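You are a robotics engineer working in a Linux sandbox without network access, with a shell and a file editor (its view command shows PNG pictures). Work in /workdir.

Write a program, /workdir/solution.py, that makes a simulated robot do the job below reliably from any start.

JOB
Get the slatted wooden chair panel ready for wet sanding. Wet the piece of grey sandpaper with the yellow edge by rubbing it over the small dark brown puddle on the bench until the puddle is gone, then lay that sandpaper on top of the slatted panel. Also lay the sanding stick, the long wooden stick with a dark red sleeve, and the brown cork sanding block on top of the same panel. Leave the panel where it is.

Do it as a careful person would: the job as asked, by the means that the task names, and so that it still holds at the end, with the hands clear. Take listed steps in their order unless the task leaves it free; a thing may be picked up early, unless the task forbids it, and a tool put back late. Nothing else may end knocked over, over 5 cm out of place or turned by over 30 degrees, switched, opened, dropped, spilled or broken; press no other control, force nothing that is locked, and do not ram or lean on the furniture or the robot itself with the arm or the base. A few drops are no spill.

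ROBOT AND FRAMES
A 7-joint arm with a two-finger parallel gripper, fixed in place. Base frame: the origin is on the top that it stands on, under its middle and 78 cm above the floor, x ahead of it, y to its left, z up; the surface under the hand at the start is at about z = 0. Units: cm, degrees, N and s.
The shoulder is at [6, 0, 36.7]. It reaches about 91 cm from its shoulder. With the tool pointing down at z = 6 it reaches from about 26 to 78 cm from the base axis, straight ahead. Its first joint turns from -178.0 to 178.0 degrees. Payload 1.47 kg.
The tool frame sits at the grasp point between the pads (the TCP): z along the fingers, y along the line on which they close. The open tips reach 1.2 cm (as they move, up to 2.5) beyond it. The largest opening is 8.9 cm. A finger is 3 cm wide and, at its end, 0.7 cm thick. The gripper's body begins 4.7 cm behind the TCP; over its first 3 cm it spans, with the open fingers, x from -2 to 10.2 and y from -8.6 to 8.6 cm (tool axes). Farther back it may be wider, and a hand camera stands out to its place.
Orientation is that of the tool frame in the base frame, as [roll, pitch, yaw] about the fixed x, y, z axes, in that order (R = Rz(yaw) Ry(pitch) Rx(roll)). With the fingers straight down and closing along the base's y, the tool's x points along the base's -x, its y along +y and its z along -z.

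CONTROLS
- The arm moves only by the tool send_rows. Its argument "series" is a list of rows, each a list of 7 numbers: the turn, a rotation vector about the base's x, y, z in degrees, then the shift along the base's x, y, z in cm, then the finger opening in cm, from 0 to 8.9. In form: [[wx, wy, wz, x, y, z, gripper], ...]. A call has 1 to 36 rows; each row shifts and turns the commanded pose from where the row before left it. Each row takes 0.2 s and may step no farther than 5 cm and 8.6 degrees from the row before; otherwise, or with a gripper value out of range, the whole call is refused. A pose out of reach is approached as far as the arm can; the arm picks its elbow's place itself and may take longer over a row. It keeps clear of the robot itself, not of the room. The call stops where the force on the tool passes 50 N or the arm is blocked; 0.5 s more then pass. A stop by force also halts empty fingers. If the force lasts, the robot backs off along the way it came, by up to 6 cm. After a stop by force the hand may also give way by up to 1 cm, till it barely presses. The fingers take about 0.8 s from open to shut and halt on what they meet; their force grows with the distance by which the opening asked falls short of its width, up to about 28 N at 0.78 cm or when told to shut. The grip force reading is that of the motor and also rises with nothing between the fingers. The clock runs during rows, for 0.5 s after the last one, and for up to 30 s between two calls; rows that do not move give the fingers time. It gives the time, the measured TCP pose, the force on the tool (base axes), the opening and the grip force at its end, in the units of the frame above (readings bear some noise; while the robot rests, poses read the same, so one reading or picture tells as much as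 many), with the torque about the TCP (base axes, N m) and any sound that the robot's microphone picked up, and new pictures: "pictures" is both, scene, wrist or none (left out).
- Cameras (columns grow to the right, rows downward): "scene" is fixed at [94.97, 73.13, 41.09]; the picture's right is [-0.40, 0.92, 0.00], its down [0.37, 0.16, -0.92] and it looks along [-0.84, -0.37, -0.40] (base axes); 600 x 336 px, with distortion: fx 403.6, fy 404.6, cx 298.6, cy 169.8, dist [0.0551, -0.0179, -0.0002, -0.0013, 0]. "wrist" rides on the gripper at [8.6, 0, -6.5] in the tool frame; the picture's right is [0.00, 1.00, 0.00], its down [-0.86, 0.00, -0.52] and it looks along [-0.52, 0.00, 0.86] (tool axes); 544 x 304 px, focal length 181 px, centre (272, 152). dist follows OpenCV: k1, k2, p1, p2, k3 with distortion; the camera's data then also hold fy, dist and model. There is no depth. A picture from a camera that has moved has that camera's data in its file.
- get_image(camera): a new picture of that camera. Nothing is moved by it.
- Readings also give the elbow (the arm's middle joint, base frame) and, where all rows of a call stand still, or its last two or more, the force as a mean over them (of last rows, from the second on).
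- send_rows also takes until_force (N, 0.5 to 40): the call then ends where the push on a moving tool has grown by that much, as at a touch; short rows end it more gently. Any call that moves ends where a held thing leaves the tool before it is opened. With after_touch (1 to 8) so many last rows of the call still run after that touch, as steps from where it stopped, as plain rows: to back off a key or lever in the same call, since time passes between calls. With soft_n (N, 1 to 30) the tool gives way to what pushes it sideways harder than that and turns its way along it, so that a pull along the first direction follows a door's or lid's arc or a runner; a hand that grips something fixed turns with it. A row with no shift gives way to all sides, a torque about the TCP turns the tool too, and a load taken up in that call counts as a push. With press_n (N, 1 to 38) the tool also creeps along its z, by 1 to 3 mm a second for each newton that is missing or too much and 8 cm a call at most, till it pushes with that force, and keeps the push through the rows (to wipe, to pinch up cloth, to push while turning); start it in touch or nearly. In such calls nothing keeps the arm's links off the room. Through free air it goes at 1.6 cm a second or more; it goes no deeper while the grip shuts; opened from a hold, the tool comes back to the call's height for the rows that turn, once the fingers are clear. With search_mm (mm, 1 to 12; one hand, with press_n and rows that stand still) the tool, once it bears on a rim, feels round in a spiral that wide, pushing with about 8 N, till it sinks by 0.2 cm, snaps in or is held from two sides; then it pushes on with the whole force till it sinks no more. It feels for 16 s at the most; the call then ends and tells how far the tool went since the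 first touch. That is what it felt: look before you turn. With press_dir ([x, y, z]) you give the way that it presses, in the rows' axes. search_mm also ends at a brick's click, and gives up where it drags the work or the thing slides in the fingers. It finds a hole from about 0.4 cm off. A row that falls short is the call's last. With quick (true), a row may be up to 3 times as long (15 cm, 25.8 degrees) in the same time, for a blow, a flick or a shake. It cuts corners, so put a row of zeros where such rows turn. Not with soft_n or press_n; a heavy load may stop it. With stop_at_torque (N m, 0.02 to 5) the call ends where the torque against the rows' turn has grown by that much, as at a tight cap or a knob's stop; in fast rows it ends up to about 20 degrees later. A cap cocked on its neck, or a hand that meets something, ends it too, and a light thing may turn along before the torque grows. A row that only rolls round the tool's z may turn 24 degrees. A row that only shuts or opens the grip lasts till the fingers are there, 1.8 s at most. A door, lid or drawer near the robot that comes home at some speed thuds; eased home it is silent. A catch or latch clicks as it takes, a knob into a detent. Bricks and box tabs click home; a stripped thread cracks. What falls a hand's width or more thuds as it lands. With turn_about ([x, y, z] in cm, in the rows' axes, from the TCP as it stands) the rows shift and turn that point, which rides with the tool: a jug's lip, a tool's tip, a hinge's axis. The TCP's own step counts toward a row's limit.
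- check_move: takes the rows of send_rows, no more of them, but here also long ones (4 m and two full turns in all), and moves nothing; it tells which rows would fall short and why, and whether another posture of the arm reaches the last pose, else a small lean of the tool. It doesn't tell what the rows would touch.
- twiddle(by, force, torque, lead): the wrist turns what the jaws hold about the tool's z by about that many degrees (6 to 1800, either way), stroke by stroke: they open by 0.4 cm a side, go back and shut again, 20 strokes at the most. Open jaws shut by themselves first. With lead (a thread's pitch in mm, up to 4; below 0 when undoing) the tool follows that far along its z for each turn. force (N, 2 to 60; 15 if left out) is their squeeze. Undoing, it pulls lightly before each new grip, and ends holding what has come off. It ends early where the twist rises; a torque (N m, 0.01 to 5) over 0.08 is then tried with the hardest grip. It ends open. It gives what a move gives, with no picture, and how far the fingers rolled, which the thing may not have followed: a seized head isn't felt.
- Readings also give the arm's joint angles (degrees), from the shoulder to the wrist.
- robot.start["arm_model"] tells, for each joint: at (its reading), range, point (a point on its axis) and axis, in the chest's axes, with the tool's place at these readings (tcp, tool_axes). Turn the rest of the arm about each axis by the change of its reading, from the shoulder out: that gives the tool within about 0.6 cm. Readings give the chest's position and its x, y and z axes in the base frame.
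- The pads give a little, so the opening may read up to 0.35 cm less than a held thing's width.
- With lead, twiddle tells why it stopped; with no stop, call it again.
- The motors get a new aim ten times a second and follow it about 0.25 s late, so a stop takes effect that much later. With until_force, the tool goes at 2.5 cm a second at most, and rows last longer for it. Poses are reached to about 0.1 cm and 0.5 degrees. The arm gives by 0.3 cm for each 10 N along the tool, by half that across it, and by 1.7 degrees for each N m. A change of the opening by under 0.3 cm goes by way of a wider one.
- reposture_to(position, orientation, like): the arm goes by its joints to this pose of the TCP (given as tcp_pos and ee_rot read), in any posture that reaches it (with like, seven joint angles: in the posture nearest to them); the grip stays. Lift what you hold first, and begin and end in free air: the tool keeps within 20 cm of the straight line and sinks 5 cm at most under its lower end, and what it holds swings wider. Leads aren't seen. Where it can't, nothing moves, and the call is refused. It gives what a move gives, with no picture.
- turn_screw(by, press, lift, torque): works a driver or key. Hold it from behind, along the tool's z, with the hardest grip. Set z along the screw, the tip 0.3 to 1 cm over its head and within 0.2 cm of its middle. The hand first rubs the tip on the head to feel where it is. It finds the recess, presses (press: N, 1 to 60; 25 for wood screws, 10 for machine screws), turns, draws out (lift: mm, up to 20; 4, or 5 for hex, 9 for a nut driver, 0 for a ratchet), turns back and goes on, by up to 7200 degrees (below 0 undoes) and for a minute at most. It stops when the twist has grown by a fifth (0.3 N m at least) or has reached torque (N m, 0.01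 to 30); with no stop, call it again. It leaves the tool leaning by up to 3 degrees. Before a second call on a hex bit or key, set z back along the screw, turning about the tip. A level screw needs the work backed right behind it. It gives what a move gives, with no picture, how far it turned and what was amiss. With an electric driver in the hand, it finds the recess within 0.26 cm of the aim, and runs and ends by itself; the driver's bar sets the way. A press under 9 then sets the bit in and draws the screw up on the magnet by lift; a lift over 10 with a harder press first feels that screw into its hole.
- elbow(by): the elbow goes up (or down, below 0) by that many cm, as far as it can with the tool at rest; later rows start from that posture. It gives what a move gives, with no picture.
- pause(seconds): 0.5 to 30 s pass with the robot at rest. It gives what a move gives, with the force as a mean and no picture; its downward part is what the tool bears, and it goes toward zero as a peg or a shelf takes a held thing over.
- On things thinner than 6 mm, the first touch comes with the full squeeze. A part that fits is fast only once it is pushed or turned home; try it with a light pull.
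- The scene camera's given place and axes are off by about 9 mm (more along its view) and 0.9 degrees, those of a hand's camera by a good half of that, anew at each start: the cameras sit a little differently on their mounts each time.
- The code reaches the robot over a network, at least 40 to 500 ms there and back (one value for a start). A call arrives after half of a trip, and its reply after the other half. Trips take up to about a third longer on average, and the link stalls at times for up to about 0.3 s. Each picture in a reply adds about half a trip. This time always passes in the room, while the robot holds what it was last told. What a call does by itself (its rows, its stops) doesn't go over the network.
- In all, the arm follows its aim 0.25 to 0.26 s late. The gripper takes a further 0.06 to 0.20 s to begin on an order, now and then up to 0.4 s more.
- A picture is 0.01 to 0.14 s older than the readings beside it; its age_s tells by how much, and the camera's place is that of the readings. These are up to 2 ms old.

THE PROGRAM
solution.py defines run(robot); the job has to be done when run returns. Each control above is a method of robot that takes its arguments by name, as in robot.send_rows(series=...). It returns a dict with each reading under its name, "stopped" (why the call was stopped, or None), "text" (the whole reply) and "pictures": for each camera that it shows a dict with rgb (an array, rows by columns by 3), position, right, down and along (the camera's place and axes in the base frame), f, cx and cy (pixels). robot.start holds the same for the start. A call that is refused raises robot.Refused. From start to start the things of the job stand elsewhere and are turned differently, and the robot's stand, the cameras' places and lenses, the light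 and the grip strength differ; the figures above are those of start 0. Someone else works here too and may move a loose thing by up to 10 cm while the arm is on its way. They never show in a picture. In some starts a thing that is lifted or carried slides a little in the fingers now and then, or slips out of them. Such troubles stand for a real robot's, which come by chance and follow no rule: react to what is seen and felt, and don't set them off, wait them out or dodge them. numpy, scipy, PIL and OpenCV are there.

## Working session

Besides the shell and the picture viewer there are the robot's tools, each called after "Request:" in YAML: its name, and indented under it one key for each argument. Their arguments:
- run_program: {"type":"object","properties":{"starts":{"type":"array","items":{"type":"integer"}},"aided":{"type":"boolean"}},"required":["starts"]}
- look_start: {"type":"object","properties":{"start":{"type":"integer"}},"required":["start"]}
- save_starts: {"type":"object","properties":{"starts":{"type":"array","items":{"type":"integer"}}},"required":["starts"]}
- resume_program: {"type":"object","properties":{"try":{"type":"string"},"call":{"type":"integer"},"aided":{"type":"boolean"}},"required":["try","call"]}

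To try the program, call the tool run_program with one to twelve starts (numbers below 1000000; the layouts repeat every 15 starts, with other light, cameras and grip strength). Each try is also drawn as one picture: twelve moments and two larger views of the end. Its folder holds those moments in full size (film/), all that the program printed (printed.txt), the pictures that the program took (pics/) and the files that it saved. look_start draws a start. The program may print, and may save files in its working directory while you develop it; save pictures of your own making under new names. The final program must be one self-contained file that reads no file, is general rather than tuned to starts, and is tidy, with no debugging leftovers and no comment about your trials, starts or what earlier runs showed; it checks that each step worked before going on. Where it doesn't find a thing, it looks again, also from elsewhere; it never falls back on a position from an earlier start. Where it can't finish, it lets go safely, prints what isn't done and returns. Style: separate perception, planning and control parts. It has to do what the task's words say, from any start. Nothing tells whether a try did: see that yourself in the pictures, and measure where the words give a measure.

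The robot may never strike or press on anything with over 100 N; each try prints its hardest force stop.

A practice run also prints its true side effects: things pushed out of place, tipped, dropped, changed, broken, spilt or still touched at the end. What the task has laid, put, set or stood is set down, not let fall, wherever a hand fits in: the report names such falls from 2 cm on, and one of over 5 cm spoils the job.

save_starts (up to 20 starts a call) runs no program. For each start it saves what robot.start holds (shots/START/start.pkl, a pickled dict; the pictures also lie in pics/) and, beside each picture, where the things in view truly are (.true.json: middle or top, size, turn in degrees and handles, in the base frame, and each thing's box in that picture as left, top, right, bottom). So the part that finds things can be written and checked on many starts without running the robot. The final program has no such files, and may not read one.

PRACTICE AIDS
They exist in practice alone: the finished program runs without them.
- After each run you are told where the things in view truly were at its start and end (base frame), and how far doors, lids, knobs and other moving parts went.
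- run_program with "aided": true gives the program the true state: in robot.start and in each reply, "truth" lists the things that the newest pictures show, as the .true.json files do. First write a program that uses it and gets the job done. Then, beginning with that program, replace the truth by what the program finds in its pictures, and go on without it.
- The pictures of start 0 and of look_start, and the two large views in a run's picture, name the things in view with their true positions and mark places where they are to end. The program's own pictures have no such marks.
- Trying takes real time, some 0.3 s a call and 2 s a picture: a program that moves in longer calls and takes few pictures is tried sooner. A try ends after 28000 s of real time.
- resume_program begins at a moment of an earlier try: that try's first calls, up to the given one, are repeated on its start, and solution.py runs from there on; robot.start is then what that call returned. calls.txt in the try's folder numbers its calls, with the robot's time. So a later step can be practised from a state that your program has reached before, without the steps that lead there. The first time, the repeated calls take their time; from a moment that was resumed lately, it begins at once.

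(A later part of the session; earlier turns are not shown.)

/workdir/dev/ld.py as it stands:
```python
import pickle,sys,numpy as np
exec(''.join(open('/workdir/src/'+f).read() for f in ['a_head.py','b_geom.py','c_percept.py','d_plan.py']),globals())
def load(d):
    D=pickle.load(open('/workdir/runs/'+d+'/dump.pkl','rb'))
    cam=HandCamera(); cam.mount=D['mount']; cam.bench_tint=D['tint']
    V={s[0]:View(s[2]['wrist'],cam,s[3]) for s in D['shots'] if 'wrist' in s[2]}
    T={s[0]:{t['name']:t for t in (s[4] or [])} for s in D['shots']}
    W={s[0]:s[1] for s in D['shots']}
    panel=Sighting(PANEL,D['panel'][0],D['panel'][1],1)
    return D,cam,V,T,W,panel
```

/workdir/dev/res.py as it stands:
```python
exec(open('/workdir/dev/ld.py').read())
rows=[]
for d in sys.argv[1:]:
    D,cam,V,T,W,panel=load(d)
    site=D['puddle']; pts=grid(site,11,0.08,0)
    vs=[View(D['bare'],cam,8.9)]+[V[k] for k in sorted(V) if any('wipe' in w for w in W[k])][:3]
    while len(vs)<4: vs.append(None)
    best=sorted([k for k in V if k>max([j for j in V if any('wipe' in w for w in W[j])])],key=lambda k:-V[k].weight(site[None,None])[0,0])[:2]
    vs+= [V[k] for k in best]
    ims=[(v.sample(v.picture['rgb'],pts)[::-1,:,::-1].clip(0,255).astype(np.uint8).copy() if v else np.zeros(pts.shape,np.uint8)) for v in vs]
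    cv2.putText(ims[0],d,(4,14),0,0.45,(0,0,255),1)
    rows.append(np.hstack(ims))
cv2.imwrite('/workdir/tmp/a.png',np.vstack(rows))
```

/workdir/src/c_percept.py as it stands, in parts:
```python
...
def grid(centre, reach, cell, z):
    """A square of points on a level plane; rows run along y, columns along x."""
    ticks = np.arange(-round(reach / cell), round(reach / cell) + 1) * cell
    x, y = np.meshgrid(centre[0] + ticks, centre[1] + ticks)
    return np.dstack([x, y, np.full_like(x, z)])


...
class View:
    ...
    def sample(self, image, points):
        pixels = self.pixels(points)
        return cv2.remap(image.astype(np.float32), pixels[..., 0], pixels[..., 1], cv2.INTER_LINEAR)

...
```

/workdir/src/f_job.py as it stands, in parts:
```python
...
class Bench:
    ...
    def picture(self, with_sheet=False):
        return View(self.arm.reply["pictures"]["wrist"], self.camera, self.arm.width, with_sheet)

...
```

View /workdir/runs/025_start8/film.png

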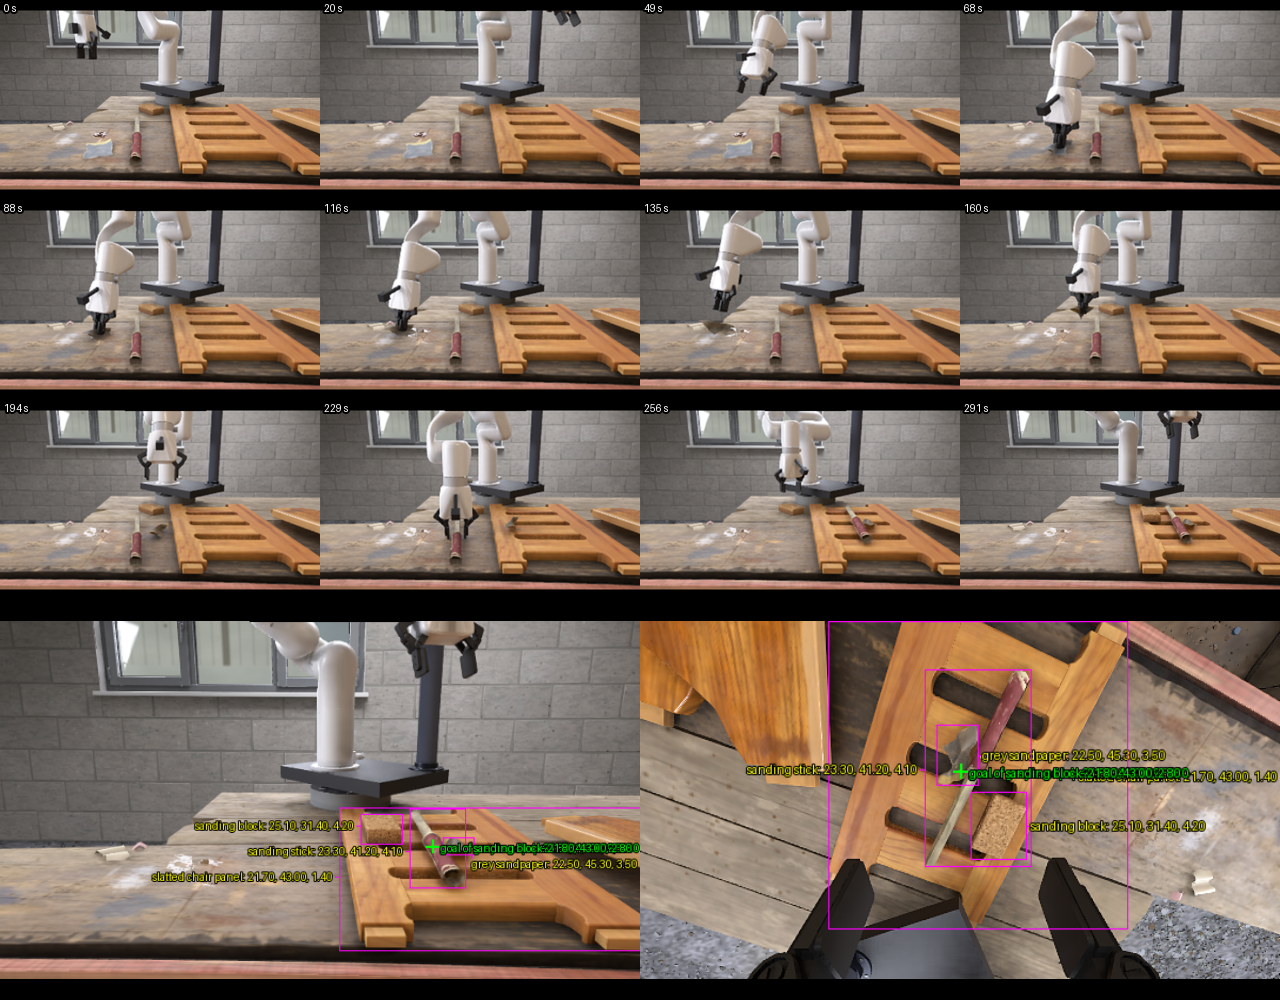

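```bash
cd /workdir; cut -c1-200 runs/025_start8/log.txt | sed -n '45,200p'
```

```text
37 t115.9 g/bring_sheet/wipe_puddle/draw_sheet p[58.77, 10.89, 3.09] F[0.4, -0.6, 0.3] w0.93 g0.1   
38 t120.2 g/bring_sheet/wipe_puddle/draw_sheet p[59.49, 8.82, 3.12] F[0.7, -1.1, 1.0] w0.93 g0.1   
39 t121.1 g/bring_sheet/wipe_puddle/draw_sheet p[59.5, 8.85, 2.93] F[0.3, 0.1, 0.4] w0.93 g0.4   
40 t127.2 draw_sheet/confirm_hold/squeeze/grip p[59.49, 8.85, 2.96] F[0.6, 0.3, 1.2] w0.26 g12.0   
41 t128.5 draw_sheet/confirm_hold/squeeze/grip p[59.49, 8.85, 2.96] F[1.0, -0.7, 1.1] w0.26 g12.4   
42 t130.2 g/bring_sheet/wipe_puddle/carry p[57.94, 7.24, 6.9] F[-0.8, -0.6, -0.3] w0.22 g11.3   paper[58.6, 7.5, 4.7] stick[48.5, 28.5, 1.4]y51 t0 block[24.5, 8.0, 1.5]y-94 t0
   # liquid_left 0.042 [53.  15.3  0. ]
   # highest_under 2.7
43 t132.2 bring/g/bring_sheet/_drop p[57.26, 7.96, 9.12] F[-0.3, 0.3, 0.5] w0.22 g11.5   
44 t135.1 g/bring_sheet/_drop/grip p[57.26, 8.12, 9.21] F[-0.3, -1.4, -0.2] w3.01 g0.1   
45 t136.8 g/bring_sheet/_drop/grip p[57.26, 8.11, 9.21] F[-0.7, -0.4, 0.3] w0.0 g21.6   
   # bring_sheet raised Slipped()
46 t137.8 bring/locate/look p[57.29, 8.03, 12.93] F[1.3, 0.1, 0.4] w0.0 g22.3   
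47 t139.4 bring/locate/look p[50.19, 6.98, 18.41] F[-0.4, 0.4, 0.6] w8.86 g0.0   
48 t140.3 bring/locate/look/grip p[50.25, 6.99, 18.4] F[0.4, 0.4, -0.4] w8.86 g0.2   paper[59.3, 8.8, 1.6] stick[48.5, 28.5, 1.4]y51 t0 block[24.5, 8.0, 1.5]y-94 t0
   # lies_well False
   # plan_pinch pose[58.6  8.7  2.7] y9 l17
49 t141.9 g/_still/still_there/look p[54.36, 8.27, 9.76] F[0.4, 0.7, -1.0] w4.53 g0.1   
50 t142.8 _still/still_there/look/grip p[54.35, 8.28, 9.77] F[0.5, -0.7, 0.2] w4.53 g0.0   paper[59.3, 8.8, 1.6] stick[48.5, 28.5, 1.4]y51 t0 block[24.5, 8.0, 1.5]y-94 t0
   # still_there True
51 t144.1 bring/g/bring_sheet/pinch_sheet p[58.48, 9.06, 6.26] F[0.2, -0.5, 0.6] w4.53 g0.1   
52 t147.5 g/bring_sheet/pinch_sheet/touch_down p[58.53, 8.9, 2.75] F[0.4, -0.2, 1.3] w4.53 g0.2 in row 14: the force on the tool changed by as much as was ask  
53 t150.8 g/bring_sheet/pinch_sheet/grip p[58.67, 8.86, 2.9] F[0.7, -2.0, 6.8] w0.38 g6.0   
54 t156.9 bring_sheet/pinch_sheet/squeeze/grip p[58.67, 8.86, 2.9] F[-0.7, -0.8, 5.3] w0.35 g6.2   
55 t158.4 bring/g/bring_sheet/pinch_sheet p[57.01, 8.71, 5.43] F[0.3, 0.6, 0.4] w0.31 g4.9   
   # highest_under 2.7
56 t160.1 bring/g/bring_sheet/_drop p[47.84, 19.98, 8.81] F[0.6, -0.8, 0.3] w0.31 g5.1   
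57 t162.2 g/bring_sheet/_drop/grip p[47.85, 20.1, 8.79] F[-0.1, -0.5, -0.3] w3.04 g0.1   
58 t163.9 g/bring_sheet/_drop/grip p[47.85, 20.1, 8.78] F[0.6, -0.2, 0.0] w0.0 g20.6   
   # bring_sheet raised Slipped()
59 t165.0 bring/locate/look p[47.92, 19.99, 12.51] F[0.0, -0.3, 0.6] w0.0 g21.5   
60 t166.4 bring/locate/look p[43.85, 18.19, 18.6] F[-0.1, 0.3, -0.4] w8.86 g0.0   
61 t167.4 bring/locate/look/grip p[43.87, 18.19, 18.58] F[0.3, 0.4, 0.2] w8.86 g0.0   paper[50.2, 20.9, 1.6] stick[48.5, 28.5, 1.4]y51 t0 block[24.5, 8.0, 1.5]y-94 t0
   # lies_well False
   # plan_pinch pose[49.5 20.6  2.7] y25 l17
62 t169.0 g/_still/still_there/look p[45.79, 18.93, 8.74] F[-0.6, 0.0, -0.3] w4.48 g0.1   
63 t169.9 _still/still_there/look/grip p[45.79, 18.93, 8.77] F[-0.3, -0.3, 0.0] w4.48 g0.1   paper[50.2, 20.9, 1.6] stick[48.5, 28.5, 1.4]y51 t0 block[24.5, 8.0, 1.5]y-94 t0
   # still_there True
64 t171.2 bring/g/bring_sheet/pinch_sheet p[49.35, 20.7, 5.4] F[0.3, 0.7, 0.1] w4.48 g0.0   
65 t174.2 g/bring_sheet/pinch_sheet/touch_down p[49.23, 20.67, 2.71] F[0.7, 0.5, 0.5] w4.48 g0.2 in row 12: the force on the tool changed by as much as was ask  
66 t177.3 g/bring_sheet/pinch_sheet/grip p[49.42, 20.67, 2.82] F[-0.8, -0.3, 6.1] w0.53 g3.1   
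67 t183.4 bring_sheet/pinch_sheet/squeeze/grip p[49.44, 20.69, 2.8] F[0.5, -0.4, 4.9] w0.16 g28.2   
68 t184.7 bring_sheet/pinch_sheet/squeeze/grip p[49.44, 20.69, 2.8] F[-0.4, -0.2, 6.4] w0.16 g27.7   
69 t186.1 bring/g/bring_sheet/pinch_sheet p[47.85, 20.04, 5.44] F[-0.7, -0.5, 0.8] w0.16 g27.8   
   # highest_under 2.7
70 t187.8 bring/g/bring_sheet/_drop p[39.46, 30.15, 8.89] F[-0.9, -0.9, 0.0] w0.16 g27.9   
71 t189.9 g/bring_sheet/_drop/grip p[39.44, 30.25, 8.85] F[0.6, 0.0, 0.0] w2.96 g0.0   
72 t191.6 g/bring_sheet/_drop/grip p[39.43, 30.25, 8.85] F[0.0, -0.2, -0.2] w0.0 g22.6   
   # bring_sheet raised Slipped()
73 t192.5 bring/locate/look p[39.5, 30.25, 12.71] F[0.5, -0.7, 0.5] w0.0 g22.9   
74 t193.8 bring/locate/look p[36.69, 27.68, 19.07] F[-0.7, -0.4, 0.8] w8.85 g0.3   
75 t194.7 bring/locate/look/grip p[36.72, 27.69, 19.08] F[-0.6, 0.8, -0.6] w8.88 g0.0   paper[41.5, 31.2, 1.6] stick[48.4, 28.5, 1.4]y51 t0 block[24.5, 8.0, 1.5]y-94 t0
   # lies_well False
   # plan_pinch pose[40.9 30.7  2.7] y41 l17
76 t196.3 g/_still/still_there/look p[37.73, 28.12, 9.31] F[0.9, -0.2, 0.3] w4.56 g0.1   
77 t197.3 _still/still_there/look/grip p[37.72, 28.12, 9.34] F[-0.4, -1.1, -0.5] w4.56 g0.0   paper[41.5, 31.2, 1.6] stick[48.4, 28.5, 1.4]y51 t0 block[24.5, 8.0, 1.5]y-94 t0
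   # still_there True
78 t198.6 bring/g/bring_sheet/pinch_sheet p[41.01, 30.75, 5.9] F[0.1, 0.0, 1.6] w4.56 g0.0   
79 t201.7 g/bring_sheet/pinch_sheet/touch_down p[40.89, 30.72, 2.68] F[-0.3, 0.0, 0.7] w4.56 g0.0 in row 12: the force on the tool changed by as much as was ask  
80 t203.8 g/bring_sheet/pinch_sheet/grip p[40.83, 30.76, 2.85] F[-0.3, 0.2, -0.6] w2.45 g0.1 in row 4: the held thing left the tool; the commanded pose is   
81 t205.9 bring_sheet/pinch_sheet/squeeze/grip p[40.86, 30.78, 2.81] F[-1.7, -1.2, 7.3] w0.16 g28.0   
82 t207.2 bring_sheet/pinch_sheet/squeeze/grip p[40.86, 30.78, 2.81] F[-1.6, -2.0, 7.0] w0.16 g27.5   
83 t208.6 bring/g/bring_sheet/pinch_sheet p[39.73, 29.74, 5.47] F[0.4, 0.7, -0.2] w0.16 g27.9   
   # highest_under 2.7
84 t210.2 bring/g/bring_sheet/_drop p[33.02, 38.35, 9.02] F[0.5, -0.2, -0.5] w0.16 g27.8   
85 t212.3 g/bring_sheet/_drop/grip p[33.01, 38.35, 9.0] F[-0.2, 0.4, -0.6] w2.97 g0.1   
86 t214.0 g/bring_sheet/_drop/grip p[33.01, 38.35, 9.0] F[-0.1, -0.2, 0.3] w0.0 g23.0   
   # bring_sheet raised Slipped()
87 t214.9 bring/locate/look p[32.88, 38.35, 12.78] F[-1.5, 0.2, -0.7] w0.0 g22.5   
88 t216.2 bring/locate/look p[30.33, 34.68, 19.03] F[-0.4, 0.3, -0.4] w8.88 g0.1   
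89 t217.2 bring/locate/look/grip p[30.34, 34.67, 19.02] F[0.0, 0.2, 0.2] w8.88 g0.1   paper[33.6, 39.3, 4.2] stick[48.4, 28.5, 1.4]y51 t0 block[24.5, 8.0, 1.5]y-94 t0
   # lies_well True
90 t219.0 bring/locate/look p[43.36, 25.27, 18.1] F[0.4, -0.4, 0.4] w8.88 g0.0   
91 t219.9 bring/locate/look/grip p[43.35, 25.28, 18.1] F[-0.7, -0.7, -0.4] w8.88 g0.1   paper[33.6, 39.3, 4.2] stick[48.4, 28.5, 1.4]y51 t0 block[24.5, 8.0, 1.5]y-94 t0
   # find_loose L37 [48.7 28.8  0. ] y52 s0.78
   # lies_well False
   # plan_grasp pose[48.7 28.8  2.9] y52 l0 8.725
92 t223.3 g/_still/still_there/look p[48.68, 28.91, 11.64] F[0.0, 0.0, -0.4] w4.63 g0.0   
93 t224.2 _still/still_there/look/grip p[48.69, 28.91, 11.66] F[0.1, 0.4, 0.2] w4.63 g0.1   paper[33.6, 39.3, 4.2] stick[48.4, 28.5, 1.4]y51 t0 block[24.5, 8.0, 1.5]y-94 t0
   # still_there True
94 t226.2 bring/g/bring_tool/pick p[48.81, 28.78, 7.12] F[-0.8, -0.1, 1.0] w4.63 g0.0   
95 t228.8 g/bring_tool/pick/touch_down p[48.78, 28.79, 2.58] F[0.1, 0.0, 1.3] w4.63 g0.1   
96 t230.7 bring_tool/pick/squeeze/grip p[48.77, 28.78, 2.59] F[-0.6, -0.6, 0.4] w2.79 g27.5   
97 t232.0 bring_tool/pick/squeeze/grip p[48.77, 28.78, 2.59] F[-0.1, 0.6, 0.8] w2.79 g27.9   
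   # highest_under 3.2
98 t233.6 bring/g/bring_tool/carry p[48.68, 28.72, 7.52] F[0.0, -0.1, -1.1] w2.79 g28.2   
99 t236.8 bring/g/bring_tool/carry p[23.58, 41.3, 7.45] F[-0.4, 0.0, -1.0] w2.79 g28.0   
100 t239.3 bring/g/bring_tool/touch_down p[23.53, 41.62, 5.51] F[-0.6, 0.3, 1.2] w2.79 g28.0 in row 9: the force on the tool changed by as much as was aske  
101 t241.3 bring/g/bring_tool/grip p[23.51, 41.55, 5.48] F[-0.2, 0.1, 0.4] w4.41 g0.0   
102 t242.9 bring/g/bring_tool p[23.6, 41.54, 10.51] F[0.8, -0.4, -0.3] w4.41 g0.0   
103 t243.8 bring/locate/look p[23.54, 41.42, 13.04] F[0.1, -0.5, 0.2] w4.41 g0.0   
104 t245.5 bring/locate/look p[22.26, 38.74, 22.13] F[0.9, -0.5, 0.1] w8.88 g0.0   
105 t246.4 bring/locate/look/grip p[22.27, 38.77, 22.13] F[0.0, -0.8, -0.3] w8.88 g0.1   paper[22.5, 45.3, 3.5] stick[23.3, 41.2, 4.1]y44 t29 block[24.5, 8.0, 1.5]y-94 t0
   # find_loose L37 [23.8 41.3  2.7] y44 s0.76
   # lies_well True
106 t251.0 bring/locate/look p[27.68, 8.85, 21.66] F[0.0, 0.2, 0.4] w8.88 g0.1   
107 t251.9 bring/locate/look/grip p[27.7, 8.89, 21.67] F[0.2, -0.8, 0.3] w8.88 g0.1   paper[22.5, 45.3, 3.5] stick[23.3, 41.2, 4.1]y44 t29 block[24.5, 8.0, 1.5]y-94 t0
   # find_loose L11 [24.5  7.8  0. ] y86 s0.89
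   # lies_well False
   # plan_grasp pose[24.5  7.8  2.4] y86 l0 3.903
108 t255.9 g/_still/still_there/look p[24.38, 7.84, 11.34] F[-1.0, -0.1, -0.1] w7.98 g0.0   
109 t256.8 _still/still_there/look/grip p[24.39, 7.85, 11.35] F[-0.6, -0.3, -0.4] w7.98 g0.0   paper[22.5, 45.3, 3.5] stick[23.3, 41.2, 4.1]y44 t29 block[24.5, 8.0, 1.5]y-94 t0
   # still_there True
110 t258.1 bring/g/bring_tool/pick p[24.52, 7.79, 6.73] F[0.5, -0.3, 0.1] w7.98 g0.2   
111 t260.6 g/bring_tool/pick/touch_down p[24.48, 7.8, 2.34] F[-0.2, -0.7, -0.3] w7.98 g0.0   
112 t262.3 bring_tool/pick/squeeze/grip p[24.48, 7.78, 2.34] F[0.9, 0.3, 0.1] w6.18 g28.0   
113 t263.6 bring_tool/pick/squeeze/grip p[24.48, 7.78, 2.34] F[0.8, -0.1, 0.0] w6.18 g28.0   
   # highest_under 2.7
114 t264.9 bring/g/bring_tool/carry p[24.39, 7.84, 6.82] F[0.5, 0.1, -0.5] w6.18 g28.0   
115 t267.7 bring/g/bring_tool/carry p[25.0, 31.26, 6.72] F[-0.6, 1.2, -1.0] w6.18 g27.6   
116 t269.9 bring/g/bring_tool/touch_down p[24.92, 31.28, 5.06] F[0.4, -0.9, 1.2] w6.18 g27.7 in row 8: the force on the tool changed by as much as was aske  
117 t271.6 bring/g/bring_tool/grip p[25.01, 31.23, 5.03] F[-0.1, 0.5, 0.5] w7.79 g0.0   
118 t273.1 bring/g/bring_tool p[24.9, 31.25, 10.09] F[-0.1, 0.1, 0.4] w7.79 g0.0   
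119 t274.0 bring/locate/look p[24.92, 31.21, 13.05] F[0.9, 1.4, -0.6] w7.79 g0.2   
120 t275.6 bring/locate/look p[26.14, 33.47, 23.63] F[0.3, 0.0, -0.9] w8.86 g0.2   
121 t276.5 bring/locate/look/grip p[26.15, 33.47, 23.6] F[-0.3, -0.4, 0.3] w8.86 g0.1   paper[22.5, 45.3, 3.5] stick[23.3, 41.2, 4.1]y44 t29 block[25.1, 31.4, 4.2]y-133 t0
   # find_loose L11 [25.  31.   2.7] y46 s0.79
   # lies_well True
122 t278.4 inspect_panel/look p[21.16, 40.89, 33.31] F[-0.7, -0.1, 0.0] w8.86 g0.2   
123 t279.3 inspect_panel/look/grip p[21.18, 40.87, 33.28] F[-0.4, 0.0, -0.7] w8.86 g0.1   paper[22.5, 45.3, 3.5] stick[23.3, 41.2, 4.1]y44 t29 block[25.1, 31.4, 4.2]y-133 t0
   # find_loose L11 [25.1 31.   2.7] y47 s0.89
   # find_loose L37 [23.6 41.5  2.7] y44 s0.78
124 t285.9 look p[49.38, 15.65, 14.19] F[0.2, -0.5, -0.1] w8.86 g0.0   
125 t286.8 look/grip p[49.37, 15.7, 14.21] F[-0.1, -1.1, 0.1] w8.86 g0.0   paper[22.5, 45.3, 3.5] stick[23.3, 41.2, 4.1]y44 t29 block[25.1, 31.4, 4.2]y-133 t0
126 t290.0 look p[20.92, 40.78, 33.14] F[0.4, -0.3, 0.2] w8.86 g0.0   
127 t290.9 look/grip p[20.92, 40.77, 33.07] F[-0.1, -0.3, 0.3] w8.86 g0.0   paper[22.5, 45.3, 3.5] stick[23.3, 41.2, 4.1]y44 t29 block[25.1, 31.4, 4.2]y-133 t0
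```

```bash
cd /workdir; cat > dev/t4.py <<'E'
exec(open('/workdir/dev/ld.py').read())
rows=[]
for d in sys.argv[1:]:
    D,cam,V,T,W,panel=load(d)
    k0=min(k for k in V if 'wipe_puddle' in W[k])
    ks=[k for k in sorted(V) if k>k0 and 'locate' in W[k] and 'grey sandpaper' in T[k]][:5]
    A=[];B=[];C=[]
    for k in ks:
        c=np.array(T[k]['grey sandpaper']['centre']); pts=grid(c,12,0.1,c[2]); v=V[k]
        A.append(v.sample(v.picture['rgb'],pts)[::-1,:,::-1].clip(0,255).astype(np.uint8))
        t=v.sample(v.tint,pts)-cam.bench_tint; l=v.sample(v.light-np.percentile(v.light,70),pts)
        m=slice(100,140)
        print(d,k,'warm',np.percentile(t[m,m,0],[15,50,85]).round(2),'mag',np.percentile(t[m,m,1],[15,50,85]).round(2),'light',np.percentile(l[m,m],[15,50,85]).round(2))
        B.append((np.dstack([0.5+t[...,0]*1.5,0.9+l*0.7,0.5+t[...,1]*2])[::-1].clip(0,1)*255).astype(np.uint8))
    rows+= [np.hstack(A)]
cv2.imwrite('/workdir/tmp/b.png',np.vstack(rows))
E
python3 dev/t4.py 025_start0 025_start4 025_start8 025_start13; python3 dev/res.py 025_start0 025_start4 025_start8 025_start13
```

```text
025_start0 49 warm [-0.08  0.01  0.07] mag [-0.02 -0.    0.01] light [-0.48 -0.26 -0.05]
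025_start0 63 warm [-0.06  0.04  0.15] mag [-0.02  0.    0.01] light [-0.67 -0.41 -0.1 ]
025_start0 77 warm [0.02 0.13 0.22] mag [-0.04 -0.01  0.01] light [-0.67 -0.52 -0.38]
025_start0 91 warm [0.02 0.09 0.35] mag [-0.04  0.    0.02] light [-0.53 -0.41 -0.31]
025_start0 93 warm [0.03 0.09 0.36] mag [-0.06 -0.    0.01] light [-0.49 -0.41 -0.31]
025_start4 49 warm [-0.06  0.02  0.06] mag [-0.01  0.01  0.02] light [-0.54 -0.32 -0.1 ]
025_start4 62 warm [-0.05  0.05  0.17] mag [-0.01  0.01  0.02] light [-0.73 -0.46 -0.06]
025_start4 75 warm [-0.02  0.13  0.29] mag [-0.03  0.    0.02] light [-0.82 -0.67 -0.09]
025_start4 89 warm [0.1  0.5  0.73] mag [-0.29 -0.23  0.  ] light [-0.61 -0.28 -0.15]
025_start4 91 warm [0.37 0.5  0.73] mag [-0.31 -0.23 -0.14] light [-0.71 -0.32 -0.1 ]
025_start8 48 warm [-0.05  0.02  0.11] mag [-0.02 -0.    0.01] light [-0.7  -0.33 -0.21]
025_start8 61 warm [-0.01  0.11  0.17] mag [-0.03 -0.01  0.02] light [-0.72 -0.42 -0.2 ]
025_start8 75 warm [0.03 0.12 0.17] mag [-0.02 -0.    0.01] light [-0.67 -0.53 -0.27]
025_start8 89 warm [0.04 0.17 0.67] mag [-0.15 -0.02  0.01] light [-0.59 -0.35 -0.17]
025_start8 91 warm [-0.02  0.01  0.64] mag [-0.15  0.    0.01] light [-0.26 -0.2  -0.13]
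025_start13 49 warm [-0.06  0.    0.04] mag [-0.02 -0.01  0.01] light [-0.46 -0.28 -0.09]
025_start13 62 warm [-0.04  0.05  0.11] mag [-0.06 -0.01  0.01] light [-0.68 -0.41 -0.16]
025_start13 75 warm [-0.01  0.05  0.18] mag [-0.06 -0.02  0.  ] light [-0.77 -0.52 -0.3 ]
025_start13 89 warm [-0.02  0.02  0.12] mag [-0.04 -0.    0.01] light [-0.82 -0.46 -0.2 ]
025_start13 104 warm [0.01 0.09 0.48] mag [-0.08 -0.01  0.01] light [-0.67 -0.5  -0.24]
```

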